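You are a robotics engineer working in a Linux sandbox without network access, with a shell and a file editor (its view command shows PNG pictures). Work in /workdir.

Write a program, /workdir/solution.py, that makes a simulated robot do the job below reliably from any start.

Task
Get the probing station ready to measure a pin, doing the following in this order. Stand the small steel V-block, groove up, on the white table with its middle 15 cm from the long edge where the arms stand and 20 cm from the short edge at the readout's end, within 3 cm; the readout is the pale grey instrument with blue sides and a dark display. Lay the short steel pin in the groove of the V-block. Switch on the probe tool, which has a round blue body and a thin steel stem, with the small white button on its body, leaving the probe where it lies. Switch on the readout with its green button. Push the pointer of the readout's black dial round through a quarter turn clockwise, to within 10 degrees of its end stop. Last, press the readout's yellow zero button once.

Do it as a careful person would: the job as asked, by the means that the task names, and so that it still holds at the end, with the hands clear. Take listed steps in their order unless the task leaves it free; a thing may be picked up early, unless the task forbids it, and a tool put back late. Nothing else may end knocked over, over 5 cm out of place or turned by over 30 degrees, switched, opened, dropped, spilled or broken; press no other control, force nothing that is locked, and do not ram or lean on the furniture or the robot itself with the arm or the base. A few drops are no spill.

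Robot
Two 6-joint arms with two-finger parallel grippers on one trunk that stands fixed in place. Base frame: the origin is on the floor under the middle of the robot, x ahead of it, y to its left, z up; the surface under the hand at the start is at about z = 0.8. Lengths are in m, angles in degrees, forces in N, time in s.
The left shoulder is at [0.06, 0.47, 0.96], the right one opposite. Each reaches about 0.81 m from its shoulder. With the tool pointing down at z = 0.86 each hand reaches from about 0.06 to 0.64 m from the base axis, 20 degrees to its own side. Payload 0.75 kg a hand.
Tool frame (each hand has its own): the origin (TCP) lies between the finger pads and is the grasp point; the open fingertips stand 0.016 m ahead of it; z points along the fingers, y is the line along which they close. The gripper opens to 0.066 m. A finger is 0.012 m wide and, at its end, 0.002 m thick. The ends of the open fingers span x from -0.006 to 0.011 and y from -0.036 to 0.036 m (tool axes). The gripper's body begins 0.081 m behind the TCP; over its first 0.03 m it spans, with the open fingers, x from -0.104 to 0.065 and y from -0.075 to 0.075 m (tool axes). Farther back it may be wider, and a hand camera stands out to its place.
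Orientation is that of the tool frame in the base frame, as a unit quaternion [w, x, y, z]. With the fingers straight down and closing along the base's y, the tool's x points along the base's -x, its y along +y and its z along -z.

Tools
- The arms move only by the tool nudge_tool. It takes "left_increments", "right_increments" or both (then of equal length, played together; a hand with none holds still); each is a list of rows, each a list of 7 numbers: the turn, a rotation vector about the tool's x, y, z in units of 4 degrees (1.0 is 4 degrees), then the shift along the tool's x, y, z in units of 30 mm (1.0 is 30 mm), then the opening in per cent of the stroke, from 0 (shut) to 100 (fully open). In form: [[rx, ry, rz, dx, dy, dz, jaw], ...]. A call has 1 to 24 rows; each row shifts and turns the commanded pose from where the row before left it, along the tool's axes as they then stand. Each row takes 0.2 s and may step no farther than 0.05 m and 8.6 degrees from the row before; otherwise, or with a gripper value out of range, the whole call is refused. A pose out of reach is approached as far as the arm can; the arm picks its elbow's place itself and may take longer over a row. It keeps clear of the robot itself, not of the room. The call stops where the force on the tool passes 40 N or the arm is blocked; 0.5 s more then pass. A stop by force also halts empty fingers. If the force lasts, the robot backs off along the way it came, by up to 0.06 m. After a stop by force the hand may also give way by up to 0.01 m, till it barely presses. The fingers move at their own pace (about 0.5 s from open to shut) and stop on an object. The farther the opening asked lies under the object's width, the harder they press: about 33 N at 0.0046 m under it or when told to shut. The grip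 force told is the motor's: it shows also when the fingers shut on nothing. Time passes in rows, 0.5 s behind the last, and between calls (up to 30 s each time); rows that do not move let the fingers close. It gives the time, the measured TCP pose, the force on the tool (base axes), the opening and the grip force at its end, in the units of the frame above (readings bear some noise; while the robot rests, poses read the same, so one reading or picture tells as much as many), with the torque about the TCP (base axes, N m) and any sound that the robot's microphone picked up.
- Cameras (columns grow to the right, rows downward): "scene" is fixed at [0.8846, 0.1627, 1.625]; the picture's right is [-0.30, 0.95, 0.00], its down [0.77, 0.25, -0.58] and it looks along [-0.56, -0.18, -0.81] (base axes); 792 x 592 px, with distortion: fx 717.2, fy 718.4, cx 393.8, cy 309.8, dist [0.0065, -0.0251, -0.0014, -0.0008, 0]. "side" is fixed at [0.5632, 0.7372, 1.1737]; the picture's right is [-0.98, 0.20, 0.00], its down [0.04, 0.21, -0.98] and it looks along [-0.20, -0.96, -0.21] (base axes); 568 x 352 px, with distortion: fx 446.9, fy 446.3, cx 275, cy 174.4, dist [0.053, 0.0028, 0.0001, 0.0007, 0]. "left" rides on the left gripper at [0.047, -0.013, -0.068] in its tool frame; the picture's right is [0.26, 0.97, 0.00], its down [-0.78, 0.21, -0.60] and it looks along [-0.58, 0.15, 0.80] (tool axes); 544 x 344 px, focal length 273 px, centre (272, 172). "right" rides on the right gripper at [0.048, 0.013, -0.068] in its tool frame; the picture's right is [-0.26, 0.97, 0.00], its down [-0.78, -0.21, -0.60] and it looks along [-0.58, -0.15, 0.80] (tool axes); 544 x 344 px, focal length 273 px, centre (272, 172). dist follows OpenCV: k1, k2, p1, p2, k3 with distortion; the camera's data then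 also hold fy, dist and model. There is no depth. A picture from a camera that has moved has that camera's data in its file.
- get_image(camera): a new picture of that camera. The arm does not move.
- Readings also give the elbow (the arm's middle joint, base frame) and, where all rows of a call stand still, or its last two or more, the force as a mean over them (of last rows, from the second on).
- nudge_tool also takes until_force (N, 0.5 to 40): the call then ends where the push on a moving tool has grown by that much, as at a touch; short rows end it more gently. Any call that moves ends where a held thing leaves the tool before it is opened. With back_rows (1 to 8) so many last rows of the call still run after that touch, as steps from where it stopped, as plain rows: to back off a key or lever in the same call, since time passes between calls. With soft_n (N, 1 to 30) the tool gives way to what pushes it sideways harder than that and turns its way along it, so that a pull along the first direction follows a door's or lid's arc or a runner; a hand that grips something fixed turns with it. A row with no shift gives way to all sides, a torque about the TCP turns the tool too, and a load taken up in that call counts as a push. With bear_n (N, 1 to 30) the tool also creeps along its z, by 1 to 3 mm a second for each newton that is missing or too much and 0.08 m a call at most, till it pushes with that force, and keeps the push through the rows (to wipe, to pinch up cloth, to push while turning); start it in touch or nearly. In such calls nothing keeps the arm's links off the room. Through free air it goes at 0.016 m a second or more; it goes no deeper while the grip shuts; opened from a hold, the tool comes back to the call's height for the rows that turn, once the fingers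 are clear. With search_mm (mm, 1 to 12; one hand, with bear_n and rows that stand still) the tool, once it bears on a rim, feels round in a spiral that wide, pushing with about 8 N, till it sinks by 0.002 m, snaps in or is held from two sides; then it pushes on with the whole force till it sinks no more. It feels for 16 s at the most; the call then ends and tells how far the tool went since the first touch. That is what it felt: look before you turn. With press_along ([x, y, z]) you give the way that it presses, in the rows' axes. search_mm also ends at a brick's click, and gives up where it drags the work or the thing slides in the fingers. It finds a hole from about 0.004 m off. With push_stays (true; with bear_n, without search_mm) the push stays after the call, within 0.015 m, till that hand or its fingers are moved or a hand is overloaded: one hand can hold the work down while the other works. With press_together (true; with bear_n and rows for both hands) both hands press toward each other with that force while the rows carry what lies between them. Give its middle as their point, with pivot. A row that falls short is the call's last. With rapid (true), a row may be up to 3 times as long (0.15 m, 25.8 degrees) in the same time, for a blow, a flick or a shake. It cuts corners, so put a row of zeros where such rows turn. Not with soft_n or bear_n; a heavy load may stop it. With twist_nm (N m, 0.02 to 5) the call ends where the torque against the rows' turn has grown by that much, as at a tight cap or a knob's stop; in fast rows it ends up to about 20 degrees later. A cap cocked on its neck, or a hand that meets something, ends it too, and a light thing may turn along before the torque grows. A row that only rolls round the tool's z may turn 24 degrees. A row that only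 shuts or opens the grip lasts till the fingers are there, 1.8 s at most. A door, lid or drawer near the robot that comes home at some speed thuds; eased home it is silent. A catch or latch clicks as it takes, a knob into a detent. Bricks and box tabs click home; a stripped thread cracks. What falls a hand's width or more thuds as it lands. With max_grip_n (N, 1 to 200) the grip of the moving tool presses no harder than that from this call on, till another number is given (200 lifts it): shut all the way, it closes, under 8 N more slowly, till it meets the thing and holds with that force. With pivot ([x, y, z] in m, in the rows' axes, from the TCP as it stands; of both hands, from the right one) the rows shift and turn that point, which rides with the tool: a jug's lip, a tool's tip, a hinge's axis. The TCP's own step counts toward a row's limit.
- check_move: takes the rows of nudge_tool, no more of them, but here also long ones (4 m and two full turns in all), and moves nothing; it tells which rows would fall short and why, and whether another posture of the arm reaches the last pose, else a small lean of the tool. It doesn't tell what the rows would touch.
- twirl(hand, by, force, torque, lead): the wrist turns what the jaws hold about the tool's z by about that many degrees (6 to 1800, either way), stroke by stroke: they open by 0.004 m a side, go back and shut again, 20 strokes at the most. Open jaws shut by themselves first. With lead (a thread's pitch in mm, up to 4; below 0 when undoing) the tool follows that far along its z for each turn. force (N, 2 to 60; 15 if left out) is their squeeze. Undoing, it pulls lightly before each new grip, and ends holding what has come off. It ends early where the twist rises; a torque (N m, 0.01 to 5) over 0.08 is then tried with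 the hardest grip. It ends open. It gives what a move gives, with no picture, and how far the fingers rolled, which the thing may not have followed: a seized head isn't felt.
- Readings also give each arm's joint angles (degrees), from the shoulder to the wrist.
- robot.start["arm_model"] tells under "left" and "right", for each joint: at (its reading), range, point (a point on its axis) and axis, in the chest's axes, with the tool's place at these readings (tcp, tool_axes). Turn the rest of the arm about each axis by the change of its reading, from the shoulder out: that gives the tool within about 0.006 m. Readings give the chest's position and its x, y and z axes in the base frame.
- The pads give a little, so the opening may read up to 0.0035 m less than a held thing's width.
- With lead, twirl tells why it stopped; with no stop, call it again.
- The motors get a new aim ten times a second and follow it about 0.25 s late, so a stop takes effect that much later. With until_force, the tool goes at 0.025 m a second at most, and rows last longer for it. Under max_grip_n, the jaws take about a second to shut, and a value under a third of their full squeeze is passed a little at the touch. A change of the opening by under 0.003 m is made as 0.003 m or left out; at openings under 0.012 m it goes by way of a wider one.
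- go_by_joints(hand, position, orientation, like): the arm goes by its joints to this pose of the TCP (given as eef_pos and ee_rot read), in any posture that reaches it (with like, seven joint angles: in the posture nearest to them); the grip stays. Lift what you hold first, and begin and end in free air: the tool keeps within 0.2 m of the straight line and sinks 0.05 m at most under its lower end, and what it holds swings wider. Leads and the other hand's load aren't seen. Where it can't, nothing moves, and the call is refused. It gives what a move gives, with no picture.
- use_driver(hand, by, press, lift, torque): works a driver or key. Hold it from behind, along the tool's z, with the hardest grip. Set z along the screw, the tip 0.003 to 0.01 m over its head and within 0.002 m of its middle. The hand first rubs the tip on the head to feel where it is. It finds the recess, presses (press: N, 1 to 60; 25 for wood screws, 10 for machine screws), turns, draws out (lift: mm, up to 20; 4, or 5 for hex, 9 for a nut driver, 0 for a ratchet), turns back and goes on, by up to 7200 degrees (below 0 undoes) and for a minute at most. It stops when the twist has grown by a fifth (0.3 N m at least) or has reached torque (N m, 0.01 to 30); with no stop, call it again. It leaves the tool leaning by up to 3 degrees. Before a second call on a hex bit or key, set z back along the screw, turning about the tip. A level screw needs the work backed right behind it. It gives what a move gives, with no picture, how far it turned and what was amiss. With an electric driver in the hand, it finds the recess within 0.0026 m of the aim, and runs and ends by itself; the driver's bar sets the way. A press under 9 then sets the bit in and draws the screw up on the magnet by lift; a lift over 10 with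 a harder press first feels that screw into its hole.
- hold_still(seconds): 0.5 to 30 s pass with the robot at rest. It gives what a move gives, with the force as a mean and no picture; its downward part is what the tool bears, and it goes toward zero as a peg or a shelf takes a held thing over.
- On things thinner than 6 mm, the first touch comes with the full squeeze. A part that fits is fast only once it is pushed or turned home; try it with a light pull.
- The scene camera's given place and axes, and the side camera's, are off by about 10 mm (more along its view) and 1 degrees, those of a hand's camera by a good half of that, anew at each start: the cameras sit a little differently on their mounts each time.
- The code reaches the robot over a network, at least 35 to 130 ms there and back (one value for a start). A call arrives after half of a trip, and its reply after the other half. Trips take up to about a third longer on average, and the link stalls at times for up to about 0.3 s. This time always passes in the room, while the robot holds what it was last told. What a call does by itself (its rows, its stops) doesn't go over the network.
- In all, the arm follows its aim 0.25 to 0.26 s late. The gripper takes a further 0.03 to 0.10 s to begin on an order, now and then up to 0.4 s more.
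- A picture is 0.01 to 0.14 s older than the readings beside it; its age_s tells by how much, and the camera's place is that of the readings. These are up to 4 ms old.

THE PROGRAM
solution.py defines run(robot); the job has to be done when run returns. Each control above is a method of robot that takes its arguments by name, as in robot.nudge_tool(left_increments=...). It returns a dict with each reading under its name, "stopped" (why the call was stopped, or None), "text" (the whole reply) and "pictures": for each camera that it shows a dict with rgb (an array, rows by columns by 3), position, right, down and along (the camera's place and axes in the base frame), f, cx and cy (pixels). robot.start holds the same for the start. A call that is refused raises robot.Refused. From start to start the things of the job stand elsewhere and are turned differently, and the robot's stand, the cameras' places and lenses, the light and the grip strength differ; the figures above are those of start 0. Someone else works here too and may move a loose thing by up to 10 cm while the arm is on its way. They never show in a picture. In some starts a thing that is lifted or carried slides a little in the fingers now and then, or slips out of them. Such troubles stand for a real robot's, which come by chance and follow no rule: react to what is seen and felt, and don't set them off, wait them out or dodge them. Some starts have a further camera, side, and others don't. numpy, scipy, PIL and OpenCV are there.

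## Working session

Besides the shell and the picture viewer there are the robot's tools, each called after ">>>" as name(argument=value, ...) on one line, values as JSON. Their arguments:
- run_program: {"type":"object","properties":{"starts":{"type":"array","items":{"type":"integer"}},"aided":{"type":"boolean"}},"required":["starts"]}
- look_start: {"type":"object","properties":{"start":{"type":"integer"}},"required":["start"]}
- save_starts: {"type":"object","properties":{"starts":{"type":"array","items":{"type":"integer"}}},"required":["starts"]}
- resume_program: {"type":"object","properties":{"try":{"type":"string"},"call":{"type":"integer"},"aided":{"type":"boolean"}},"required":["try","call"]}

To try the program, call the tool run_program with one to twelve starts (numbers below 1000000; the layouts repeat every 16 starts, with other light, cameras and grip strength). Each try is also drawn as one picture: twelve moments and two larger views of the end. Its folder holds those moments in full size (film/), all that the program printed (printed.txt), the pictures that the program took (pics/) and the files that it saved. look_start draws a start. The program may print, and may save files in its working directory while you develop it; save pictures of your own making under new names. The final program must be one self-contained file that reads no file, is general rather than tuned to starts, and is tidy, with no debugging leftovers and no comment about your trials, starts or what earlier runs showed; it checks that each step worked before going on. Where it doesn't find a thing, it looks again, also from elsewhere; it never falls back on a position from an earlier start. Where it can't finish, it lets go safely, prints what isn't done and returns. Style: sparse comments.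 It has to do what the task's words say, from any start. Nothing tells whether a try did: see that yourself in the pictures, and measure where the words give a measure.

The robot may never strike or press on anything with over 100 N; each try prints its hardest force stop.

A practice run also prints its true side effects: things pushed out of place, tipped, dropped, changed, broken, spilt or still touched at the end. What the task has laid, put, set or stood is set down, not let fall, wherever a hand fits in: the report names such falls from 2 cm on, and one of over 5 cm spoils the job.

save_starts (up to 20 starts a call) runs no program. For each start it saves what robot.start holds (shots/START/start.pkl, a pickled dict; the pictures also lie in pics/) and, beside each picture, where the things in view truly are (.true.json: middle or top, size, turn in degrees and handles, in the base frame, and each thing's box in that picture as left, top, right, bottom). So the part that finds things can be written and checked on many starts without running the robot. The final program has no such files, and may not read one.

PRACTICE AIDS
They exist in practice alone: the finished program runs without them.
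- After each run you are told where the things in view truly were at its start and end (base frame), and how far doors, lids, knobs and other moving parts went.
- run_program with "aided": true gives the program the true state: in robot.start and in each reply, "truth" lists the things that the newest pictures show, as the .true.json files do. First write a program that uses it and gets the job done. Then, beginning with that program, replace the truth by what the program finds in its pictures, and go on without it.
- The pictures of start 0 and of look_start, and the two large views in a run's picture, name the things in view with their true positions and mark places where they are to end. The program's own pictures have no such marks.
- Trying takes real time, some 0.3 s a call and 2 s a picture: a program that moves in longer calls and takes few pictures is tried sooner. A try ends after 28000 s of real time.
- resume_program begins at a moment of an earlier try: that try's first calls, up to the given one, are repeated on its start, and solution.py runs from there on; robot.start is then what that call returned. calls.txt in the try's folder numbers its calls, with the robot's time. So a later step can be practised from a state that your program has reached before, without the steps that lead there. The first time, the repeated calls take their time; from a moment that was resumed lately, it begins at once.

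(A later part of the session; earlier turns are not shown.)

```bash
cd /workdir; cat dev/job.py
```

```text
HEADINGS = np.radians(np.arange(0, 360, 10))
TILTS = np.radians(np.arange(8, 57, 4))
CRUISE = 1.0
TAIL = np.array([-0.0174, -0.0046, 0.019])

# Ways to hold a thing: its turn against the hand's heading, extra cost, width; the tool point over its middle;
# the fingers' opening on the way in; the height of the fingertips over the table.
Handling = namedtuple("Handling", "grips point opening height middle")
BLOCK_HANDLING = Handling([(0, 0, BLOCK[1]), (9, 0.7, BLOCK[0]), (18, 0, BLOCK[1]), (27, 0.7, BLOCK[0])],
                          np.array([0.003, 0, 0.004]), OPEN, 0.006, 0.016)
PIN_HANDLING = Handling([(0, 0, 2 * PIN_RADIUS), (18, 0, 2 * PIN_RADIUS)], np.array([0.007, 0, 0.013]), 0.028, 0.0, 0.004)
Move = namedtuple("Move", "hand tilt turn width heading target")


def stance(point, R, tool_point, height):
    """The TCP that has the tool point over the point, and the lowest fingertip corner at the height."""
    p = np.r_[point[:2], 0] - R @ tool_point
    p[..., 2] = height - np.minimum((R @ NOSE)[..., 2], (R @ HEEL)[..., 2])
    return p


def strain(hand, p, R):
    """A cost that grows as the arm nears full stretch."""
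    out = np.linalg.norm(p - WRIST * R[..., 2] - hand.kin.shoulder, axis=-1)
    return (np.maximum(out - 0.53, 0) / 0.02) ** 2 + 1000.0 * ((out > 0.595) | (out < 0.2))


class Job:
    def __init__(self, robot):
        self.robot = robot
        self.hands = [Hand(robot, "left"), Hand(robot, "right")]
        self.busy = list(self.hands)
        self.shift = np.zeros(3)
        self.panel = self.block = self.pin = self.probe = None
        self.misses = []

    # Moving about

    def rise(self, hand):
        if hand.p[2] < CRUISE - 0.02:
            hand.line(hand.within_reach(hand.p + 0.04 * UP, hand.R, 0.585), speed=0.08)
            hand.line(hand.within_reach(np.r_[hand.p[:2], max(CRUISE, hand.p[2])], hand.R), speed=0.15)

    def park(self, but=None):
        for hand in [h for h in self.busy if h is not but]:
            self.rise(hand)
            hand.travel(hand.kin.shoulder + [0.22, 0, 0.18], attitude(0))
            self.busy.remove(hand)

    def bring(self, hand, p, R, opening=OPEN):
        """Takes the empty hand to a pose, from above unless it is near already."""
        self.park(but=hand)
        if hand not in self.busy:
            self.busy.append(hand)
        if np.linalg.norm(hand.p - p) > 0.12 or np.linalg.norm(rotvec(hand.R.T @ R)) > 0.5:
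            self.rise(hand)
            hand.travel(hand.within_reach(np.r_[p[:2], max(p[2], CRUISE)], R), R)
        hand.grip(opening)
        hand.line(hand.within_reach(p, R, 0.575), R, 0.12)

    def look_at(self, hand, R, point, distance, opening=OPEN):
        self.bring(hand, hand.vantage(point, R, distance), R, opening)
        return hand.look()

    # Finding things

    def overview(self, picture=None):
        view = View(picture or self.robot.get_image(camera="scene")["pictures"]["scene"])
        view.p = view.p + self.shift
        return view

    def views(self):
        """Wide pictures, one after another: the fixed camera's with the arms aside, then the hands'."""
        self.park()
        yield self.overview()
        for out in (0.32, 0.48):
            for hand in self.hands:
                for share in (1.0, 0.4):
                    yaw = share * hand.bearing(np.array([0.45, 0]))
                    self.bring(hand, hand.kin.shoulder + out * heading(yaw) + 0.12 * UP, attitude(yaw, 0.25))
                    yield hand.look()

    def search(self, name, find, first=None):
        for view in chain([first] if first else [], self.views()):
            found = find(view)
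            if found is not None:
                return found
        raise Failed(f"the {name} was not found")

    def hide_readout(self, view):
        corners = np.array(list(product(*CASE.T)))
        view.hide(corners @ about_z(self.panel[2]).T + [*self.panel[:2], PANEL], 3)
        return view

    def hide_steel(self, view):
        """Leaves out what could be taken for the pin: the block and the probe's stem."""
        corners = np.array(list(product((-0.5, 0.5), (-0.5, 0.5), (0, 1)))) * BLOCK
        view.hide(corners @ about_z(self.block[2]).T + [*self.block[:2], TABLE], 1)
        if self.probe is not None:
            view.hide(np.array(list(product(*STEM.T))) @ about_z(self.panel[2]).T + self.probe, 1)
        return view

    def spot_panel(self, view):
        score, *place = find_panel(view, (0.5, 0), 0.55)
        return np.r_[place, 0, 0, 0] if score > 0.55 else None

    def spot_probe(self, view):
        score, point = find_probe(view, (0.5, 0), 0.45)
        return point if score > 0.25 else None

    def spot_corner(self, view):
        return find_corner(self.hide_readout(view), self.panel[:2] - 0.25 * heading(self.panel[2])[:2], 0.5,
                           self.panel[2], 6)

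    def spot(self, view, outline):
        for score, *place in scan(self.hide_readout(view), outline, (0.5, 0), 0.4):
            if score > 0.3 + 0.15 * sum(np.linalg.norm(miss - place[:2]) < 0.015 for miss in self.misses):
                return np.r_[place, 0, 0, 0]
        return None

    def spot_block(self, view):
        return self.spot(view, block_outline)

    def spot_pin(self, view):
        return self.spot(self.hide_steel(view), pin_outline)

    def survey(self):
        """Finds the readout and the table's corner, and from them the block's place."""
        picture = self.robot.start["pictures"]["scene"]
        self.panel = self.search("readout", self.spot_panel, self.overview(picture))
        rough, yaw, whole = self.search("table's edge", self.spot_corner, self.overview(picture))
        corner = rough
        for attempt in range(6):
            hand = min(self.hands, key=lambda h: np.linalg.norm(h.kin.shoulder - corner))
            R = attitude(hand.bearing(corner) + np.clip(wrap(yaw - np.pi / 4 - hand.bearing(corner)), -1.2, 1.2))
            self.bring(hand, corner + (0.09 + 0.02 * attempt) * UP, R)
            found = find_corner(hand.look(), corner, 0.16, yaw, 8)
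            if found is None:
                continue
            miss, corner = np.linalg.norm(found[0] - corner), found[0]
            if found[2] and miss < 0.05:
                break
        else:
            raise Failed("the table's corner was not found")
        if whole and np.linalg.norm(corner - rough) < 0.07:
            self.shift = corner - rough
            self.panel[:2] += self.shift[:2]
        self.goal = corner + about_z(yaw) @ [0.15, -0.20, 0]
        self.block = self.search("V-block", self.spot_block, self.overview(picture))
        self.probe = self.spot_probe(self.overview(picture))
        self.pin = self.spot_pin(self.overview(picture))
        self.map_clutter(self.overview(picture))

    # Planning

    def map_clutter(self, view):
        light = cv2.GaussianBlur(np.log(view.rgb.mean(2) + 8), (0, 0), 1.0)
        edges = np.hypot(cv2.Sobel(light, -1, 1, 0), cv2.Sobel(light, -1, 0, 1)) / 8 > 0.04
        taken = edges | (light < np.log(view.white.mean()) - 0.6) | (self.hide_readout(view).clear == 0)
        taken = cv2.morphologyEx(taken.astype(np.float32), cv2.MORPH_CLOSE, np.ones((15, 15)))
        self.clutter_view, self.clutter_map = view, cv2.dilate(taken, np.ones((7, 7)))
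        for thing, size in ((self.block, 0.05), (self.pin, 0.03)):
            if thing is not None:
                outline = np.r_[tuple(circle([*thing[:2], TABLE + z], size, 12)[:, 0] for z in (0, 0.7 * size))]
                cv2.fillConvexPoly(self.clutter_map, cv2.convexHull(view.project(outline).astype(np.int32)), 0)

    def cluttered(self, points):
        """Whether something may stand there: the table is hidden both behind a point and under it."""
        under = points * [1, 1, 0] + TABLE * UP
        taken = [sample(self.clutter_map, self.clutter_view.project(at)) for at in (points, under)]
        return (taken[0] * taken[1] > 0.5) & (points[..., 2] < PANEL + 0.03)

    def effort(self, hand, point, headings, handling, height):
        """The cost of standing over the point, for each heading and tilt."""
        R = np.array([[attitude(yaw, tilt) for tilt in TILTS] for yaw in headings])
        p = stance(point, R, handling.point, height)
        fingers = FINGER[:2] + [0, handling.opening / 2 + 0.005, 0]
        parts = p[..., None, :] + np.r_[BODY, fingers, fingers * [1, -1, 1]] @ R.swapaxes(-1, -2)
        low = np.maximum(TABLE + 0.03 - parts[..., :len(BODY), 2].min(-1), 0)
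        twist = np.abs(wrap(np.array(headings) - hand.bearing(point)))[:, None]
        return (strain(hand, p, R) + 1.5 * TILTS ** 2 + (low / 0.01) ** 2 + 0.2 * twist ** 2 + 1000.0 * (twist > 2.0)
                + 2.0 * self.cluttered(parts - 0.012 * UP).sum(-1))

    def options(self, thing, target, handling, rise=0.0, headings=HEADINGS):
        """The cheapest move for each direction that the thing's axis may have at the target."""
        count = len(headings) // 2
        costs, moves = np.full(count, np.inf), [None] * count
        for hand in self.hands:
            place = self.effort(hand, target, headings, handling, TABLE + handling.height + rise)
            for turn, extra, width in handling.grips:
                pick = self.effort(hand, thing, [thing[2] + HEADINGS[turn]], handling, TABLE + handling.height)
                for k, row in enumerate(pick + place + extra):
                    axis = (k - turn) % count
                    if row.min() < costs[axis]:
                        costs[axis] = row.min()
                        moves[axis] = Move(hand, TILTS[row.argmin()], HEADINGS[turn], width, headings[k], target)
        return costs, moves

    def plan_block(self):
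        """One move toward the goal that leaves the groove handy for the pin; by way of the other hand if need be."""
        after = 0 if self.pin is None else self.options(self.pin, self.goal, PIN_HANDLING, APEX)[0]
        costs, moves = self.options(self.block, self.goal, BLOCK_HANDLING)
        best, move = (costs + after).min(), moves[(costs + after).argmin()]
        if best > 10:
            for share in (0.4, 0.7, 1.0):
                halt = np.r_[(1 - share) * self.block[:2] + share * self.goal[:2], TABLE]
                for cost, first, axis in list(zip(*self.options(self.block, halt, BLOCK_HANDLING), HEADINGS))[::2]:
                    if cost + 4 < best:
                        cost += 4 + (self.options(np.r_[halt[:2], axis], self.goal, BLOCK_HANDLING)[0] + after).min()
                        best, move = (cost, first) if cost < best else (best, move)
        self.cost = best
        if best > 1000:
            raise Failed("the V-block is out of reach")
        return move

    def plan_pin(self, pin):
        costs, moves = self.options(pin, self.block, PIN_HANDLING, APEX, self.block[2] + np.array([0, np.pi]))
        self.cost = costs[0]
        return moves[0] if costs[0] < 1000 else None

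    # Carrying

    def holding(self, hand, width):
        return width - 0.0045 < hand.opening < width + 0.004

    def hover(self, hand, thing, R, handling, distance):
        """Looks at a thing on the table from that far off."""
        point = np.r_[thing[:2], TABLE + handling.middle]
        p = hand.vantage(point, R, distance)
        self.bring(hand, p + max(point[2] + 0.04 - p[2], 0) * UP, R)
        return self.hide_readout(hand.look())

    def inspect(self, move, thing, handling, measure):
        """Closes in on a thing, looking twice; gives its place and whether the hand is ready to take it."""
        yaw = thing[2]
        for distance, radius, slack in ((0.18, 0.06, 0.04), (0.12, 0.02, 0.015)):
            view = self.hover(move.hand, thing, attitude(yaw + move.turn, move.tilt), handling, distance)
            seen = measure(view, thing, radius)
            if seen is None:
                return measure(view, thing, 0.15), False
            turned = wrap(seen[2] - yaw, np.pi)
            if np.linalg.norm(seen[:2] - thing[:2]) > slack or abs(turned) > 0.3:
                return seen, False
            yaw += turned
            thing = np.r_[seen[:2], yaw, seen[3:]]
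        return thing, True

    def carry(self, hand, p, R, width, within=0.01):
        """Moves a held thing; tells whether it is still held."""
        for _ in range(4):
            hand.line(p, R, 0.06)
            if not self.holding(hand, width) or np.linalg.norm(hand.p - p) < within:
                break
        return self.holding(hand, width)

    def back_off(self, hand, distance=0.05):
        hand.line(hand.within_reach(hand.p + distance * UP, hand.R, 0.585), speed=0.06)

    def under(self, hand, handling, turn):
        """The place of a thing that was in the fingers."""
        point = hand.p + hand.R @ handling.point
        return np.r_[point[:2], np.arctan2(-hand.R[0, 1], hand.R[1, 1]) - turn, 0, 0, 0]

    def move_block(self, move):
        """Carries the block; where the arm is too far out to lift it, slides it."""
        hand, way = move.hand, BLOCK_HANDLING
        R, end = attitude(self.block[2] + move.turn, move.tilt), attitude(move.heading, move.tilt)
        p = stance(self.block, R, way.point, TABLE + self.block[3] + way.height)
        hand.reach(p + 0.032 * UP, R, 0.05, 0.003)
        hand.line(p, R, 0.04)
        if hand.p[2] < p[2] + 0.008:
            hand.reach(p, R, 0.04, 0.003)
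            hand.grip(0)
        if self.holding(hand, move.width):
            route = np.linspace(np.r_[self.block[:2], TABLE], move.target, 12) + 0.012 * UP
            crowded = self.cluttered(route[:, None] + circle([0, 0, 0], 0.035, 12)[:, 0]).mean() > 0.03
            lift, level = 0.05 if crowded else 0.03, hand.p[2]
            p = np.r_[stance(move.target, end, way.point, 0)[:2], level]
            hand.line(hand.p + lift * UP, R, 0.06)
            if hand.p[2] < level + 0.007:
                lift = 0.002
            if self.holding(hand, move.width) and self.carry(hand, p + lift * UP, end, move.width, 0.014):
                hand.lower(p + min(lift, 0.006) * UP, end, 0.035)
        self.block = self.under(hand, way, move.turn)
        hand.grip(OPEN)
        self.back_off(hand, 0.035)

    def view_block(self, hand, R):
        """Measures the block from close by; gives the picture if the block was there."""
        view = self.hover(hand, self.block, R, BLOCK_HANDLING, 0.135)
        seen = measure_block(view, self.block, 0.04)
        self.block = self.search("V-block", self.spot_block) if seen is None else seen
        return None if seen is None else view

    def block_stands(self, slack):
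        """Whether the block is in its place, and turned so that a hand can bring the pin."""
        return np.linalg.norm(self.block[:2] - self.goal[:2]) < slack and (self.pin is None or self.plan_pin(self.pin))

    def stand_block(self):
        for _ in range(14):
            move = self.plan_block()
            seen, ready = self.inspect(move, self.block, BLOCK_HANDLING, measure_block)
            if seen is None:
                self.misses.append(self.block[:2])
                seen = self.search("V-block", self.spot_block)
            self.block = seen
            if ready and not self.block_stands(0.013):
                self.move_block(move)
                ready = self.view_block(move.hand, move.hand.R)
            if ready and self.block_stands(0.013):
                return
        raise Failed("the V-block did not get to its place")

    def take_pin(self, move):
        hand, way = move.hand, PIN_HANDLING
        R = attitude(self.pin[2] + move.turn, move.tilt)
        hand.grip(way.opening)
        hand.reach(stance(self.pin, R, way.point, TABLE + 0.018), R, 0.04, 0.003)
        hand.lower(stance(self.pin, R, way.point, TABLE + 0.008), R, 0.035)
        hand.grip(0)
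        return self.holding(hand, move.width) and self.carry(hand, hand.p + 0.042 * UP, R, move.width)

    def put_pin(self, move):
        """Lays the held pin in the groove, or back on the table if the block is no longer in its place."""
        hand, way = move.hand, PIN_HANDLING
        R = attitude(move.heading, move.tilt)
        held = way.point + list(product((-0.026, 0.026), (-0.004, 0.004), (-0.006, 0.003)))
        for short in (0.012, 0.0, 0.024):
            p = stance(self.block, R, way.point, TABLE + 0.049) - short * heading(move.heading)
            if not self.carry(hand, p, R, move.width, 0.005):
                return
            view = self.hide_readout(hand.look())
            view.hide(hand.p + held @ hand.R.T, 2)
            seen = remeasure_block(view, self.block)
            if seen is not None and np.linalg.norm(seen[:2] - self.goal[:2]) < 0.024:
                break
        else:
            R = attitude(self.pin[2] + move.turn, move.tilt)
            if self.carry(hand, stance(self.pin, R, way.point, TABLE + 0.045), R, move.width):
                hand.lower(stance(self.pin, R, way.point, TABLE + 0.012), R, 0.035)
            return
        self.block = seen
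        R = attitude(move.heading + wrap(seen[2] - move.heading, np.pi), move.tilt)
        p = stance(seen, R, way.point, TABLE + seen[3] + APEX + 0.009)
        if self.carry(hand, p + 0.016 * UP, R, move.width, 0.002):
            hand.line(p, R, 0.02)

    def pin_laid(self, move):
        view = self.view_block(move.hand, attitude(move.heading, move.tilt))
        return view and pin_in_groove(view, self.block)

    def lay_pin(self):
        for _ in range(12):
            if self.pin is None:
                self.pin = self.search("pin", self.spot_pin)
            if not self.block_stands(0.02):
                self.stand_block()
            move, was = self.plan_pin(self.pin), self.pin
            self.pin, ready = self.inspect(move, self.pin, PIN_HANDLING,
                                           lambda view, *where: measure_pin(self.hide_steel(view), *where))
            if self.pin is None:
                self.misses.append(was[:2])
            if not ready:
                continue
            taken = self.take_pin(move)
            if taken:
                self.put_pin(move)
            self.pin = self.under(move.hand, PIN_HANDLING, move.turn)
            move.hand.grip(0.014)
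            self.back_off(move.hand, 0.03)
            if np.linalg.norm(self.pin[:2] - self.block[:2]) < 0.04:
                self.pin = None
            if taken and self.pin_laid(move):
                self.pin = None
                return
        raise Failed("the pin did not get into the groove")

    def keep_block(self):
        """Checks from afar that the block has stayed in its place, and puts things right if it has not."""
        self.park()
        for score, *place in scan(self.hide_readout(self.overview()), block_outline, self.goal, 0.02):
            if score > 0.25 and np.linalg.norm(place[:2] - self.goal[:2]) < 0.018:
                return
        self.stand_block()
        move = self.plan_pin(self.block)
        if not (move and self.pin_laid(move)):
            self.lay_pin()

    # Controls

    def press(self, hand, R, point, corner):
        """Presses a button once with the shut fingers; tells whether it clicked."""
        hand.grip(0)
        p = point - R @ corner
        hand.reach(p + 0.012 * UP, R, 0.05)
        hand.heard = ""
        for depth in np.arange(0.001, 0.017, 0.003):
            hand.line(p - depth * UP, R, 0.015)
            if "click" in hand.heard:
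                break
        hand.line(p + 0.025 * UP, R, 0.06)
        return "click" in hand.heard

    def switch_probe(self):
        presses = 0
        for _ in range(10):
            if self.probe is None:
                self.probe = self.search("probe", self.spot_probe)
            poses = [(hand, attitude(hand.bearing(self.probe), tilt)) for hand in self.hands for tilt in TILTS[2:]]
            hand, R = min(poses, key=lambda pose: strain(pose[0], self.probe - pose[1] @ NOSE, pose[1]) + pose[1][2, 2])
            for distance, radius in ((0.19, 0.14), (0.125, 0.03)):
                was, view = self.probe, self.look_at(hand, R, self.probe, distance)
                score, self.probe = find_probe(view, was, radius)
                if score < 0.25:
                    self.probe = None
                    break
            else:
                if presses and probe_lit(view, self.probe, self.panel[2]):
                    return
                if np.linalg.norm(self.probe - was) < 0.015:
                    self.press(hand, R, self.probe, NOSE)
                    presses += 1
        raise Failed("the probe did not switch on")

    def on_panel(self, point):
        return about_z(self.panel[2]) @ point + [*self.panel[:2], PANEL + self.panel[3]]

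    def face_panel(self):
        """Picks the hand and its attitude: fingers low and flat, the camera over them."""
        poses = []
        for hand, turn, tilt, roll in product(self.hands, np.radians(np.arange(-40, 41, 5)),
                                              np.radians(np.arange(34, 59, 4)), (8, 15, 25)):
            R = attitude(self.panel[2] + turn, tilt, np.radians(180 + roll))
            spots = [self.on_panel(at) - R @ HEEL for at in (GREEN, np.array([-0.01, -0.01, 0.01]))]
            cost = max(strain(hand, p, R) for p in spots) + 2 * tilt ** 2 + (turn / 0.45) ** 2 + ((roll - 8) / 20) ** 2
            poses.append((cost, hand, R, spots))
        for cost, hand, R, spots in sorted(poses, key=lambda pose: pose[0])[:150]:
            joints = [hand.kin.solve(p, R) for p in spots]
            if all(q is not None and abs(q[5]) < 2.9 for q in joints) and joints[0][5] * joints[1][5] > 0:
                return hand, R
        raise Failed("the readout is out of reach")

    def view_panel(self, control):
        """Measures the readout anew, with the shut fingers near a control; gives the picture."""
        hand, R = self.stand
        for attempt in range(6):
            if attempt in (3, 5):
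                self.panel = self.search("readout", self.spot_panel)
            if attempt or not self.panel[3]:
                view = self.look_at(hand, R, self.on_panel(YELLOW), 0.2 + 0.02 * attempt, 0)
                score, *place = find_panel(view, self.panel, 0.2)
                seen = measure_panel(view, np.r_[place, 0, 0, 0]) if score > 0.5 else None
                if seen is None:
                    continue
                self.panel = seen
            view = self.look_at(hand, R, self.on_panel(0.6 * control + 0.4 * YELLOW), 0.14 + 0.004 * attempt, 0)
            seen = measure_panel(view, self.panel)
            if seen is not None:
                self.panel = seen
                return view
        raise Failed("the readout's controls were not found")

    def press_panel(self, button):
        self.view_panel(button)
        return self.press(*self.stand, self.on_panel(button), HEEL)

    def switch_readout(self):
        self.stand = self.face_panel()
        for _ in range(4):
            self.press_panel(GREEN)
            if display_lit(self.look_at(*self.stand, self.on_panel([-0.05, 0.04, 0]), 0.2), self.panel):
                return
        raise Failed("the readout did not light up")

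    def push_dial(self, hand, R, angle):
        """Pushes the tail of the pointer round with the flat of the right finger, as hard as it takes."""
        hand.grip(OPEN)
        nose = NOSE + [0, hand.opening / 2, 0]
        slant = wrap(self.panel[2] - np.arctan2(R[1, 2], R[0, 2])) + 0.1
        angles, path = np.arange(angle - 0.15, np.radians(105), 0.02), []
        for turned in angles:
            overlap = 0.006 + 0.008 * max(slant - turned, 0)
            path.append(self.on_panel(about_z(-turned) @ TAIL + overlap * heading(-max(slant, turned))))
        path = np.array(path) - R @ nose
        start = path[0] - 0.009 * heading(self.panel[2] - max(slant, angle) + np.pi / 2)
        hand.reach(start + 0.02 * UP, R, 0.05, 0.003)
        hand.reach(start, R, 0.03, 0.003)
        force, at = np.zeros(3), 0
        for _ in range(40):
            aim = path[min(at + 10, len(path) - 1)]
            hand.push(aim, R, force)
            now = hand.p + (hand.R - R) @ nose
            at = np.linalg.norm((path - now)[:, :2], axis=1).argmin()
            force += 400 * (aim - now) * [1, 1, 0]
            if angles[at] > np.radians(86) or np.linalg.norm(force) > (16 if angles[at] < np.radians(72) else 7):
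                break
        hand.relax()
        hand.line(hand.p - 0.006 * heading(self.panel[2]), R, 0.03)
        hand.line(hand.p + 0.03 * UP, R, 0.05)

    def turn_dial(self):
        for _ in range(8):
            angle = dial_angle(self.view_panel(0.02 * UP), self.panel)
            if angle is None:
                continue
            if angle > np.radians(84):
                return
            self.push_dial(*self.stand, angle)
        raise Failed("the dial did not get to its end stop")

    def zero(self):
        if not any(self.press_panel(YELLOW) for _ in range(4)):
            raise Failed("the zero button did not click")

    def leave(self):
        for hand in self.busy:
            if hand.jaw == 0 and hand.opening > 0.003:
                hand.lower(hand.p, hand.R, 0.08)
                hand.grip(hand.opening + 0.012)
        self.park()


def run(robot):
    job = Job(robot)
    steps = [("find the V-block and its place", job.survey), ("stand the V-block there", job.stand_block),
             ("lay the pin in the groove", job.lay_pin), ("check the V-block's place", job.keep_block),
             ("switch on the probe", job.switch_probe), ("switch on the readout", job.switch_readout),
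             ("turn the dial", job.turn_dial), ("press the zero button", job.zero),
             ("check the V-block's place at the end", job.keep_block)]
    try:
        while steps:
            steps[0][1]()
            steps.pop(0)
    except (Failed, robot.Refused) as reason:
        print(f"Stopped: {reason}. Not done: {', '.join(name for name, _ in steps)}.")
    try:
        job.leave()
    except (Failed, robot.Refused) as reason:
        print(f"An arm is not back in its resting place: {reason}.")
```

```bash
cd /workdir; cat dev/arm.py dev/hand.py; cat dev/dbg.py
```

```text
import copy
from collections import namedtuple
from itertools import chain, product

import cv2
import numpy as np
from scipy.spatial.transform import Rotation

UP = np.array([0.0, 0.0, 1.0])
TIP, WRIST = 0.016, 0.2
OPEN = 0.066


class Failed(Exception):
    pass


def rot(vector):
    return cv2.Rodrigues(np.asarray(vector, float))[0]


def rotvec(R):
    return Rotation.from_matrix(R).as_rotvec()


def about_z(angle):
    return rot(UP * angle)


def heading(angle):
    return np.array([np.cos(angle), np.sin(angle), 0.0])


def wrap(angle, period=2 * np.pi):
    return (angle + period / 2) % period - period / 2


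def attitude(yaw, tilt=0.0, roll=0.0):
    """Fingers down, leaning toward `yaw` by `tilt`, then rolled about themselves."""
    return about_z(yaw) @ rot([0, -tilt, 0]) @ np.diag([-1.0, 1.0, -1.0]) @ about_z(roll)


class Kinematics:
    JOINTS = [0, 1, 3, 4, 5, 6]

    def __init__(self, start, side):
        model, chest = start["arm_model"][side], np.array(start["chest position"])
        self.q0 = np.radians(model["at"])[self.JOINTS]
        self.limits = np.radians(model["range"])[self.JOINTS]
        self.points = np.array(model["point"])[self.JOINTS] + chest
        self.axes = np.array(model["axis"])[self.JOINTS]
        self.axes /= np.linalg.norm(self.axes, axis=1)[:, None]
        self.p0 = np.array(model["tcp"]) + chest
        self.R0 = Rotation.from_matrix(np.array(model["tool_axes"]).T).as_matrix()
        self.shoulder = self.points[1]

    def forward(self, q, jacobian=False):
        R, t, axes, points = np.eye(3), np.zeros(3), [], []
        for axis, point, angle in zip(self.axes, self.points, q - self.q0):
            axes.append(R @ axis)
            points.append(R @ point + t)
            turn = rot(axis * angle)
            t, R = t + R @ (point - turn @ point), R @ turn
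        p = R @ self.p0 + t
        if not jacobian:
            return p, R @ self.R0
        axes = np.array(axes)
        return p, R @ self.R0, np.vstack([np.cross(axes, p - np.array(points)).T, axes.T])

    def inverse(self, p, R, q):
        """Joints near q for the pose, and what is left of the distance to it."""
        q = q.copy()
        for _ in range(40):
            at, turned, J = self.forward(q, True)
            error = np.r_[p - at, 0.2 * rotvec(R @ turned.T)]
            if np.linalg.norm(error) < 2e-5:
                break
            J[3:] *= 0.2
            step = np.linalg.solve(J.T @ J + 1e-5 * np.eye(6), J.T @ error)
            q = np.clip(q + step * min(1.0, 0.4 / np.abs(step).max()), *self.limits.T)
        return q, np.linalg.norm(error)

    def solve(self, p, R):
        """Elbow-up joints for the pose, or None."""
        ahead = p - WRIST * R[:, 2] - self.shoulder
        was = self.points[4] - self.shoulder
        turn = wrap(np.arctan2(ahead[1], ahead[0]) - np.arctan2(was[1], was[0]))
        q = np.r_[self.q0[0] + turn * self.axes[0, 2], np.radians([35, 65, 0, 70, 0])]
        local = self.forward(q)[1].T @ R
        spin = np.arctan2(local[1, 0] - local[0, 1], local[0, 0] + local[1, 1])
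        spin *= np.sign(self.axes[5] @ self.R0[:, 2])
        for q[5] in (spin, -np.sign(spin) * 2.8):
            found, miss = self.inverse(p, R, q)
            if miss < 2e-4:
                return found
            if abs(spin) < 2.2:
                break
        return None


class Arm:
    """Moves one arm along joint paths, leading each joint by its friction lag."""

    GIVE = np.array([1 / 180, 1 / 180, 1 / 230, 0, 0, 0])

    def __init__(self, robot, side):
        self.robot, self.side = robot, side
        self.kin = Kinematics(robot.start, side)
        self.jaw, self.heard = 100.0, ""
        self.read(robot.start)
        self.command = self.q

    def read(self, reply):
        side = self.side
        w, x, y, z = reply[side + "_ee_rot"]
        self.p = np.array(reply[side + "_eef_pos"])
        self.R = Rotation.from_quat([x, y, z, w]).as_matrix()
        self.opening = reply[side + "_opening"]
        self.force = np.array(reply[side + "_contact_force"])
        angles = np.radians(reply[side + "_joint angles"])[Kinematics.JOINTS]
        self.q = self.kin.inverse(self.p, self.R, angles)[0]
        self.reply = reply

    def lag(self, q):
        """Reading minus command of each joint while it turns forward, and backward."""
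        p, R, J = self.kin.forward(q, True)
        tool, wrist = -J[2, 1], np.linalg.norm((p - WRIST * R[:, 2] - self.kin.shoulder)[:2])
        return np.radians([[-0.12, -0.51 + 0.83 * tool + 0.56 * wrist, 0.1, -0.1, -0.12, -0.1],
                           [0.15, 0.17 + 1.37 * tool + 3.59 * wrist, 0.72, 0.1, 0.28, 0.15]])

    def neutral(self, q):
        return q - self.lag(q).mean(0)

    def lead(self, target, at, command):
        step, (forward, backward) = target - at, self.lag(target)
        moves = np.abs(step) > np.radians([0.05, 0.08, 0.08, 0.15, 0.15, 0.3])
        return np.where(moves, target, at), np.where(moves, target - np.where(step > 0, forward, backward), command)

    def jump(self, command):
        """Commands the joints outright; tells whether the arm went all the way."""
        command = np.clip(command, *self.kin.limits.T)
        p, R = self.kin.forward(command)
        x, y, z, w = Rotation.from_matrix(R).as_quat().tolist()
        try:
            self.read(self.robot.go_by_joints(hand=self.side, position=p.tolist(), orientation=[w, x, y, z],
                                              like=np.insert(np.degrees(command), 2, 0.0).tolist()))
        except self.robot.Refused:
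            return False
        self.command = self.q if self.reply["stopped"] else command
        return not self.reply["stopped"]

    def send(self, commands):
        rows, (p, R) = [], self.kin.forward(self.command)
        for command in commands:
            p1, R1 = self.kin.forward(command)
            turn = rotvec(R.T @ R1)
            parts = int(max(np.linalg.norm(p1 - p) / 0.045, np.linalg.norm(turn) / 0.14)) + 1
            for _ in range(parts):
                rows.append((np.r_[np.degrees(turn) / 4, R.T @ (p1 - p) / 0.03] / parts).tolist() + [self.jaw])
                R = R @ rot(turn / parts)
            p = p1
        self.command = commands[-1]
        for i in range(0, len(rows), 24):
            self.read(self.robot.nudge_tool(**{self.side + "_increments": rows[i:i + 24]}))
            self.heard += self.reply["text"]
            if self.reply["stopped"]:
                self.command = self.q
                self.jump(self.neutral(self.q))
                return False
        return True

    def follow(self, path):
        at, command, commands = self.q, self.command, []
        for target in path:
            was = at
            at, command = self.lead(target, at, command)
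            if not commands:
                commands.append(command - (at - was))
            commands.append(command)
        return self.send(commands + [command])

    def line(self, p, R=None, speed=0.08):
        R = self.R if R is None else R
        turn = rotvec(self.R.T @ R)
        rows = int(max(np.linalg.norm(p - self.p) / (0.2 * speed), np.linalg.norm(turn) / 0.12)) + 1
        q, path = self.q, []
        for s in np.arange(1, rows + 1) / rows:
            q = self.kin.inverse(self.p + s * (p - self.p), self.R @ rot(s * turn), q)[0]
            path.append(q)
        return self.follow(path)

    def reach(self, p, R, speed=0.05, within=0.002):
        for _ in range(4):
            self.line(p, R, speed)
            if np.linalg.norm(self.p - p) < within:
                break
        return np.linalg.norm(self.p - p) < within + 0.004

    def travel(self, p, R):
        q = self.kin.solve(p, R)
        if q is None:
            raise Failed(f"the {self.side} arm does not reach {p.round(2)}")
        for _ in range(4):
            if self.jump(self.lead(q, self.q, self.neutral(q))[1]):
                return
            self.follow(np.linspace(self.q, q, 25)[1:13])
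        raise Failed(f"the {self.side} arm is held up")

    def lower(self, p, R, past):
        """Goes down through p by small steps till something bears the hand; tells whether it did."""
        for depth in np.arange(0, past, 0.003):
            height = self.p[2]
            self.line(p - depth * UP, R, 0.02)
            if self.p[2] > p[2] - depth + 0.0055 and self.p[2] > height - 0.001:
                self.relax()
                return True
        return False

    def push(self, p, R, force):
        """Aims at the pose and winds up the soft joints for that force."""
        q = self.kin.inverse(p, R, self.q)[0]
        torque = force @ self.kin.forward(q, True)[2][:3]
        return self.send([self.lead(q, self.q, self.neutral(q))[1] + torque * self.GIVE] * 3)

    def relax(self):
        self.send([self.neutral(self.q)] * 2)

    def grip(self, width):
        jaw = float(np.clip(100 * width / OPEN, 0, 100))
        if jaw != self.jaw:
            self.jaw = jaw
            self.send([self.command] * 4)


NOSE = np.array([0.010, 0, TIP])
HEEL = np.array([0.0, 0, TIP])
FINGER = np.array([(0.0174, 0.0166, -0.02), (0.010, 0.0015, TIP), NOSE, HEEL, (-0.0123, 0.0032, -0.02)])
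BODY = np.array([(x, y, z) for x, half, z in ((0.062, 0.03, -0.068), (0.065, 0.075, -0.081), (0, 0.075, -0.081),
                                              (-0.115, 0.03, -0.096)) for y in np.linspace(-half, half, 5)])


class Hand(Arm):
    """An arm with its camera."""

    def __init__(self, robot, side):
        super().__init__(robot, side)
        view = View(robot.start["pictures"][side])
        self.told = self.mount = (view.p - self.p) @ self.R, self.R.T @ view.R
        self.mount_share = 0.4
        self.calibrate(view)

    def calibrate(self, view):
        """Finds the camera's true mount from the outline of the open fingers."""
        view = copy.copy(view)
        view.p, view.R = self.told
        a, b, c, d, e = FINGER + [0, self.opening / 2, 0]
        edges = np.concatenate([segment(a, b, 14, 0.06), segment(c, d, 8, 0.2), segment(d, e, 14, 0.06)])
        edges = np.concatenate([edges, edges[:, ::-1] * [1, -1, 1]])
        ticks, contrast = np.arange(-0.016, 0.0161, 0.001), np.ones((len(edges), 3)) / 3
        shifts = np.array(list(product(ticks, ticks, ticks[::2]))) @ view.R.T
        x, share = fit_edges(view, lambda x: (edges - view.p - x[:3]) @ rot(x[3:]) + view.p,
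                             np.r_[-best_shift(view, edges, shifts, contrast), 0, 0, 0],
                             [0.005] * 3 + [0.01] * 3, [6, 3, 2], np.zeros(6), contrast)
        if share > self.mount_share:
            self.mount, self.mount_share = (view.p + x[:3], rot(x[3:]) @ view.R), share

    def look(self):
        view = View(self.robot.get_image(camera=self.side)["pictures"][self.side])
        if self.opening > 0.06 and self.mount_share < 0.95:
            self.calibrate(view)
        R = view.R @ self.told[1].T
        p = view.p - R @ self.told[0]
        view.p, view.R, view.pivot = p + R @ self.mount[0], R @ self.mount[1], p + R @ (NOSE + HEEL) / 2
        finger = np.r_[FINGER, 2.1 * FINGER[[0, 4]] - 1.1 * FINGER[[1, 3]]] + [0, self.opening / 2, 0]
        for side in (1, -1):
            view.hide(p + (finger * [1, side, 1]) @ R.T, 4)
        return view

    def within_reach(self, p, R, most=0.55):
        """The position, drawn in toward the shoulder as far as the arm needs."""
        out = p - WRIST * R[:, 2] - self.kin.shoulder
        room = np.sqrt(max(most ** 2 - out[2] ** 2, 0.01))
        return p - np.r_[out[:2], 0] * max(0, 1 - room / np.linalg.norm(out[:2]))

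    def bearing(self, point):
        out = point[:2] - self.kin.shoulder[:2]
        return np.arctan2(out[1], out[0])

    def vantage(self, point, R, distance):
        """Where the camera has the point in the upper half of its picture, clear of the fingers."""
        return point - R @ (self.mount[0] + distance * self.mount[1] @ [0, -0.33, 0.94])


import pickle, time, traceback
np.set_printoptions(precision=4, suppress=True, linewidth=200)
LOG, LINES, MOVES = [], [], []
def say(*a):
    LINES.append(' '.join(str(x) for x in a))
def _wrapf(name, fmt):
    f = globals()[name]
    def g(*a, **k):
        r = f(*a, **k)
        say('   ', name, f'#{len(LOG) - 1}', fmt(g, r))
        if LOG: LOG[-1].setdefault('calls', []).append((name, [x for x in a if not isinstance(x, View) and not callable(x)], r))
        return r
    globals()[name] = g
_S = np.array([1000, 1000, 57.3, 1000, 57.3, 57.3])
_x = lambda x: None if x is None else (x * _S).round(1)
_wrapf('measure_block', lambda g, r: f'{_x(g.last[0])} share {g.last[1]:.2f}')
_wrapf('remeasure_block', lambda g, r: f'{_x(g.last[0])} share {g.last[1]:.2f}')
_wrapf('measure_pin', lambda g, r: f'{_x(r)} {g.last[:2, 0].round(2)}')
_wrapf('measure_panel', lambda g, r: f'{_x(g.last[0])} share {g.last[1]:.2f}')
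_wrapf('dial_angle', lambda g, r: f'{None if r is None else round(np.degrees(r))} {g.last[0]:.3f}')
_wrapf('pin_in_groove', lambda g, r: f'{r} {g.last:.2f}')
_wrapf('probe_lit', lambda g, r: f'{r} {g.last:.3f}')
_wrapf('display_lit', lambda g, r: f'{r} {g.last:.3f}')
_wrapf('find_probe', lambda g, r: r)
_wrapf('find_panel', lambda g, r: r)
_wrapf('find_corner', lambda g, r: r)
def _wrapm(cls, name, fmt):
    f = getattr(cls, name)
    def g(self, *a, **k):
        r = f(self, *a, **k)
        t = fmt(self, a, r)
        if t: say(t)
        return r
    setattr(cls, name, g)
def _look(h, a, v):
    LOG.append(dict(side=h.side, rgb=v.rgb.astype(np.uint8), view={k: x for k, x in v.__dict__.items() if k not in ('rgb', 'clear')}, clear=v.clear.astype(np.uint8), p=h.p, R=h.R, q=h.q, opening=h.opening, truth=h.reply.get('truth'), told=h.told, mount=h.mount, time=h.reply['time']))
    return f'  look #{len(LOG) - 1} {h.side} t={h.reply["time"]} mount {((h.mount[0] - h.told[0]) * 1000).round(1)} {h.mount_share:.2f}'
_wrapm(Hand, 'look', _look)
_st = lambda h: f'q {np.degrees(h.q).round(0)} F {h.force.round(0)} op {h.opening}' + (' CLICK' if 'click' in h.reply['text'] else '') + (' THUD' if 'thud' in h.reply['text'] else '') + (f' STOP {h.reply["stopped"][:150]}' if h.reply['stopped'] else '')
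_wrapm(Arm, 'line', lambda h, a, r: f'      line {h.side[0]} {a[0].round(3)} err {((h.p - a[0]) * 1000).round(1)} {_st(h)}')
_wrapm(Arm, 'travel', lambda h, a, r: f'      travel {h.side[0]} {a[0].round(3)} err {((h.p - a[0]) * 1000).round(1)} {_st(h)}')
_wrapm(Arm, 'jump', lambda h, a, r: None if r else f'      jump {_st(h)}')
def _push(h, a, r):
    j = JOBS[-1]; T = about_z(j.panel[2]); n = (h.p + h.R @ (NOSE + [0, h.opening / 2, 0]) - j.on_panel(0 * UP)) @ T * 1000
    return f'      push {(a[2] @ T)[:2].round()} nose {n.round(1)}' + (' CLICK' if 'click' in h.reply['text'] else '')
JOBS = []
_wrapm(Job, '__init__', lambda j, a, r: JOBS.append(j))
_wrapm(Job, 'face_panel', lambda j, a, r: f'FACE {r[0].side} tilt {np.degrees(np.arccos(-r[1][2, 2])):.0f} heading {np.degrees(np.arctan2(r[1][1, 2], r[1][0, 2]) - j.panel[2]):.0f} y-up {r[1][2, 1]:.2f}')
_wrapm(Arm, 'push', _push)
_wrapm(Arm, 'grip', lambda h, a, r: f'      grip {a[0]} -> {h.opening}')
_mv = lambda j, a, m: m and f'PLAN {m.hand.side} tilt {np.degrees(m.tilt):.0f} turn {np.degrees(m.turn):.0f} heading {np.degrees(m.heading):.0f} to {m.target[:2].round(3)} cost {j.cost:.1f}'
_wrapm(Job, 'search', lambda j, a, r: f'SEARCH {a[0]} {r}')
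_wrapm(Job, 'plan_block', _mv)
_wrapm(Job, 'plan_pin', _mv)
_wrapm(Job, 'survey', lambda j, a, r: f'SURVEY goal {j.goal} shift {j.shift} block {_x(j.block)} pin {_x(j.pin)} probe {j.probe}')
for _n in ('stand_block', 'lay_pin', 'switch_probe', 'switch_readout', 'turn_dial', 'zero', 'keep_block'):
    _wrapm(Job, _n, lambda j, a, r, n=_n: f'DONE {n} t={max(h.reply["time"] for h in j.hands)}')
_scan = scan
def scan(view, outline, centre, radius, *a, **k):
    r = _scan(view, outline, centre, radius, *a, **k)
    if view.dist is not None and radius == 0.02: say('KEEP', r[:1], np.round(r[:1, 1:3] - centre[:2], 4))
    return r
_nudge = Arm.read
def _read(h, reply):
    if reply.get('stopped'): say('      STOPPED', h.side, reply['stopped'][:200])
    _nudge(h, reply)
    if hasattr(h, 'command'): MOVES.append(dict(side=h.side, command=h.command, q=h.q, p=h.p, R=h.R, force=h.force, moment=reply[h.side + '_moment'], opening=h.opening, line=len(LINES), time=reply['time']))
Arm.read = _read
_run = run
def run(robot):
    try:
        _run(robot)
    except Exception:
        print(traceback.format_exc()[-900:])
    finally:
        pickle.dump(LOG, open('log.pkl', 'wb'))
        pickle.dump(MOVES, open('moves.pkl', 'wb'))
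        open('trace.txt', 'w').write('\n'.join(LINES) + '\n')
        print('stops', sum('STOP' in l for l in LINES), 'looks', len(LOG), 'plans', sum(l.startswith('PLAN') for l in LINES), [l for l in LINES if l.startswith('DONE')][-1:])
```

```bash
cd /workdir; ls runs/018_start21; grep -v "measure_block\|TRUE" runs/018_start21/trace.txt | sed -n 1,110p | cut -c1-220
```

```text
calls.txt
film
film.png
log.pkl
moves.pkl
pics
printed.txt
solution.py
trace.txt
    find_panel #-1 [0.8156 0.678  0.234  0.7592]
SEARCH readout [0.678  0.234  0.7592 0.     0.     0.    ]
    find_corner #-1 (array([0.2209, 0.069 , 0.8   ]), np.float64(0.7853981633974483), True)
SEARCH table's edge (array([0.2209, 0.069 , 0.8   ]), np.float64(0.7853981633974483), True)
      travel r [ 0.28 -0.47  1.14] err [0.7 0.4 1.7] q [  0. -24.  98.   0. 106.   0.] F [10.  1.  9.] op 0.066
      travel l [0.221 0.069 1.   ] err [0.7 0.6 1.1] q [68. 15. 82.  0. 83. 68.] F [ 1. -1.  6.] op 0.066
      grip 0.066 -> 0.066
      line l [0.221 0.069 0.89 ] err [0.2 0.1 0.8] q [68. 21. 95. -0. 64. 68.] F [ 2. -0.  6.] op 0.066
  look #0 left t=6.2 mount [-5.1  0.3  8.7] 1.00
    find_corner #0 (array([0.248 , 0.0882, 0.8   ]), np.float64(0.7853981633974483), True)
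SEARCH V-block [0.5876 0.0684 3.0107 0.     0.     0.    ]
    find_probe #0 (np.float32(0.6938176), array([0.531, 0.244, 0.867]))
SURVEY goal [0.4955 0.0529 0.8   ] shift [0.0272 0.0192 0.    ] block [587.6  68.4 172.5   0.    0.    0. ] pin [549.2 -82.8  45.    0.    0.    0. ] probe [0.531 0.244 0.867]
PLAN left tilt 44 turn 180 heading 20 to [0.496 0.053] cost 9.1
      line l [0.221 0.069 0.931] err [-0.9 -0.6 -0.2] q [68. 18. 91.  0. 71. 68.] F [ 1. -2. -9.] op 0.066
      line l [0.22  0.068 1.   ] err [-0.4 -0.2  0.5] q [68. 15. 82.  0. 83. 68.] F [ 0. -2. -8.] op 0.066
      travel l [0.504 0.078 1.   ] err [-1.7  0.2 -1.1] q [ 51.  27.  74. -37.  51.  60.] F [-12.  14.  -1.] op 0.066
      grip 0.066 -> 0.066
      line l [0.504 0.078 0.891] err [0.5 0.  1.1] q [ 51.  34.  83. -50.  38.  77.] F [ 0. -3.  6.] op 0.066
  look #1 left t=24.5 mount [-5.1  0.3  8.7] 1.00
      grip 0.066 -> 0.066
      line l [0.555 0.07  0.862] err [-1.  -0.7 -1. ] q [ 47.  45.  70. -46.  40.  72.] F [-14.  15.   2.] op 0.066
  look #2 left t=28.3 mount [-5.1  0.3  8.7] 1.00
      line l [0.554 0.07  0.901] err [ 1.4  0.2 -0.7] q [ 47.  42.  67. -42.  44.  66.] F [ 0. -0. -9.] op 0.066
      line l [0.549 0.077 1.   ] err [-0.3  0.2  0.3] q [ 47.  35.  61. -35.  55.  55.] F [ 1. -2. -8.] op 0.066
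      travel l [0.28 0.47 1.14] err [ 1.3 -0.3  0.4] q [  0. -24.  98.  -0. 105.   0.] F [11. -1.  6.] op 0.066
SEARCH V-block [0.6308 0.0204 3.0107 0.     0.     0.    ]
PLAN left tilt 56 turn 180 heading 20 to [0.496 0.053] cost 25.9
      travel l [0.534 0.031 1.   ] err [-0.5  1.  -1.2] q [ 53.  36.  65. -53.  48.  72.] F [-12.  15.   1.] op 0.066
      grip 0.066 -> 0.066
      line l [0.534 0.031 0.872] err [0.5 0.4 0.5] q [ 53.  46.  73. -70.  39.  95.] F [ 2. -2.  4.] op 0.066
  look #3 left t=57.1 mount [-5.1  0.3  8.7] 1.00
      grip 0.066 -> 0.066
      line l [0.589 0.025 0.856] err [-1.3  0.4 -1. ] q [ 50.  56.  55. -62.  41.  84.] F [-15.  18.   5.] op 0.066
  look #4 left t=60.8 mount [-5.1  0.3  8.7] 1.00
      line l [0.627 0.016 0.852] err [-0.7 -0.4 -1. ] q [ 47.  68.  33. -52.  45.  69.] F [-20.  22.   5.] op 0.066
      line l [0.627 0.016 0.82 ] err [ 1.  -1.  11.9] q [ 47.  70.  33. -54.  43.  72.] F [-18.  19.   7.] op 0.066
      grip 0.066 -> 0.066
      line l [0.622 0.022 0.867] err [ 0.1  0.4 -1.2] q [ 47.  62.  41. -55.  43.  74.] F [ 22. -24.  -7.] op 0.066
      grip 0.066 -> 0.066
      line l [0.575 0.022 0.858] err [-0.1  0.5 -1. ] q [ 51.  55.  59. -65.  41.  88.] F [ 16. -22.  -8.] op 0.066
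  look #5 left t=68.5 mount [-5.1  0.3  8.7] 1.00
PLAN left tilt 56 turn 180 heading 20 to [0.496 0.053] cost 27.4
      grip 0.066 -> 0.066
      line l [0.531 0.024 0.872] err [-0.6 -1.2 -0.9] q [ 55.  47.  70. -68.  42.  94.] F [ 15. -17.  -8.] op 0.066
  look #6 left t=73.4 mount [-5.1  0.3  8.7] 1.00
      grip 0.066 -> 0.066
      line l [0.589 0.025 0.856] err [-0.3  0.3 -1.1] q [ 50.  56.  55. -62.  41.  83.] F [-16.  17.   6.] op 0.066
  look #7 left t=77.3 mount [-5.1  0.3  8.7] 1.00
      line l [0.627 0.016 0.852] err [-1.2 -0.6 -1.7] q [ 48.  67.  34. -52.  45.  69.] F [-20.  22.   5.] op 0.066
      line l [0.627 0.016 0.82 ] err [ 1.  -1.3  9.6] q [ 47.  70.  32. -54.  43.  72.] F [-18.  19.   7.] op 0.066
      grip 0.066 -> 0.066
      line l [0.621 0.022 0.864] err [-0.4  0.5 -2.2] q [ 47.  62.  41. -55.  43.  73.] F [-2.  2. -7.] op 0.066
      grip 0.066 -> 0.066
      line l [0.575 0.022 0.858] err [ 0.1 -0.5 -1.2] q [ 51.  55.  58. -64.  41.  87.] F [ 16. -22.  -9.] op 0.066
  look #8 left t=85.7 mount [-5.1  0.3  8.7] 1.00
PLAN left tilt 56 turn 180 heading 20 to [0.496 0.053] cost 27.4
      grip 0.066 -> 0.066
      line l [0.531 0.024 0.872] err [-0.2 -0.  -0.9] q [ 55.  47.  70. -68.  42.  94.] F [ 14. -17.  -8.] op 0.066
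  look #9 left t=90.2 mount [-5.1  0.3  8.7] 1.00
      grip 0.066 -> 0.066
      line l [0.589 0.025 0.856] err [-0.6  0.2 -2.3] q [ 50.  57.  55. -62.  41.  84.] F [-15.  16.   5.] op 0.066
  look #10 left t=93.7 mount [-5.1  0.3  8.7] 1.00
      line l [0.627 0.016 0.852] err [-0.3 -0.5 -1.7] q [ 47.  67.  34. -52.  44.  70.] F [-20.  22.   5.] op 0.066
      line l [0.627 0.016 0.82 ] err [ 1.1 -1.1  9. ] q [ 47.  70.  32. -54.  43.  72.] F [-9. 10.  5.] op 0.066
      grip 0.066 -> 0.066
      line l [0.621 0.022 0.864] err [-0.9  0.6 -1.3] q [ 47.  62.  42. -55.  42.  74.] F [ 8. -8. -9.] op 0.066
      grip 0.066 -> 0.066
      line l [0.575 0.022 0.858] err [-0.5 -0.3 -0.9] q [ 51.  55.  58. -64.  41.  88.] F [ 16. -21.  -8.] op 0.066
  look #11 left t=101.7 mount [-5.1  0.3  8.7] 1.00
PLAN left tilt 56 turn 180 heading 20 to [0.496 0.053] cost 27.5
      grip 0.066 -> 0.066
      line l [0.531 0.024 0.872] err [ 0.3 -0.3 -2.3] q [ 54.  47.  70. -68.  42.  95.] F [ 15. -18.  -7.] op 0.066
  look #12 left t=106.3 mount [-5.1  0.3  8.7] 1.00
      grip 0.066 -> 0.066
      line l [0.588 0.025 0.856] err [-0.9  0.6 -1.7] q [ 50.  56.  55. -62.  41.  84.] F [-16.  16.   5.] op 0.066
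  look #13 left t=109.8 mount [-5.1  0.3  8.7] 1.00
      line l [0.627 0.016 0.852] err [-1.  -0.4 -0.9] q [ 47.  67.  34. -52.  44.  69.] F [-21.  22.   5.] op 0.066
      line l [0.627 0.016 0.82 ] err [ 0.9 -1.   8.8] q [ 47.  70.  33. -54.  43.  72.] F [-18.  19.   8.] op 0.066
      grip 0.066 -> 0.066
      line l [0.622 0.022 0.864] err [ 0.1  0.  -1.8] q [ 47.  63.  41. -55.  42.  74.] F [ 21. -24.  -8.] op 0.066
      grip 0.066 -> 0.066
      line l [0.575 0.022 0.858] err [-0.2 -0.8 -1.7] q [ 51.  55.  58. -65.  41.  88.] F [ 16. -21.  -8.] op 0.066
  look #14 left t=118.0 mount [-5.1  0.3  8.7] 1.00
PLAN left tilt 56 turn 180 heading 20 to [0.496 0.053] cost 27.5
      grip 0.066 -> 0.066
      line l [0.531 0.024 0.872] err [ 0.7 -0.5 -1.6] q [ 54.  47.  70. -68.  42.  94.] F [ 14. -17.  -9.] op 0.066
  look #15 left t=122.7 mount [-5.1  0.3  8.7] 1.00
      grip 0.066 -> 0.066
      line l [0.588 0.025 0.856] err [-0.4  1.3 -1. ] q [ 50.  56.  56. -63.  40.  84.] F [-16.  15.   5.] op 0.066
  look #16 left t=126.2 mount [-5.1  0.3  8.7] 1.00
      line l [0.628 0.016 0.852] err [-0.2 -0.7 -1.2] q [ 47.  68.  32. -52.  45.  69.] F [-20.  22.   5.] op 0.066
      line l [0.628 0.016 0.82 ] err [ 1.3 -2.3 12.3] q [ 47.  70.  32. -54.  43.  72.] F [-13.  15.   6.] op 0.066
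      grip 0.066 -> 0.066
      line l [0.622 0.022 0.867] err [ 0.3  0.4 -1.3] q [ 47.  63.  41. -55.  43.  74.] F [ 22. -26.  -8.] op 0.066
      grip 0.066 -> 0.066
      line l [0.575 0.021 0.858] err [-0.1 -0.  -2.4] q [ 51.  55.  58. -65.  41.  89.] F [ 16. -21.  -8.] op 0.066
  look #17 left t=134.5 mount [-5.1  0.3  8.7] 1.00
PLAN left tilt 56 turn 180 heading 20 to [0.496 0.053] cost 27.3
      grip 0.066 -> 0.066
      line l [0.531 0.024 0.872] err [ 0.3 -0.3 -2. ] q [ 54.  47.  70. -68.  42.  95.] F [ 15. -17.  -8.] op 0.066
  look #18 left t=139.1 mount [-5.1  0.3  8.7] 1.00
      grip 0.066 -> 0.066
      line l [0.589 0.024 0.856] err [-1.5  0.4 -1.6] q [ 50.  56.  55. -62.  41.  84.] F [-15.  17.   4.] op 0.066
  look #19 left t=142.7 mount [-5.1  0.3  8.7] 1.00
      line l [0.627 0.016 0.852] err [-0.9 -0.7 -1.1] q [ 47.  67.  34. -52.  44.  69.] F [-20.  22.   4.] op 0.066
      line l [0.627 0.016 0.82 ] err [ 0.7 -1.9 10.5] q [ 47.  70.  33. -54.  43.  72.] F [-18.  20.   6.] op 0.066
      grip 0.066 -> 0.066
      line l [0.622 0.021 0.865] err [ 0.1  0.4 -0.6] q [ 47.  62.  42. -55.  42.  74.] F [ 21. -24.  -8.] op 0.066
      grip 0.066 -> 0.066
```

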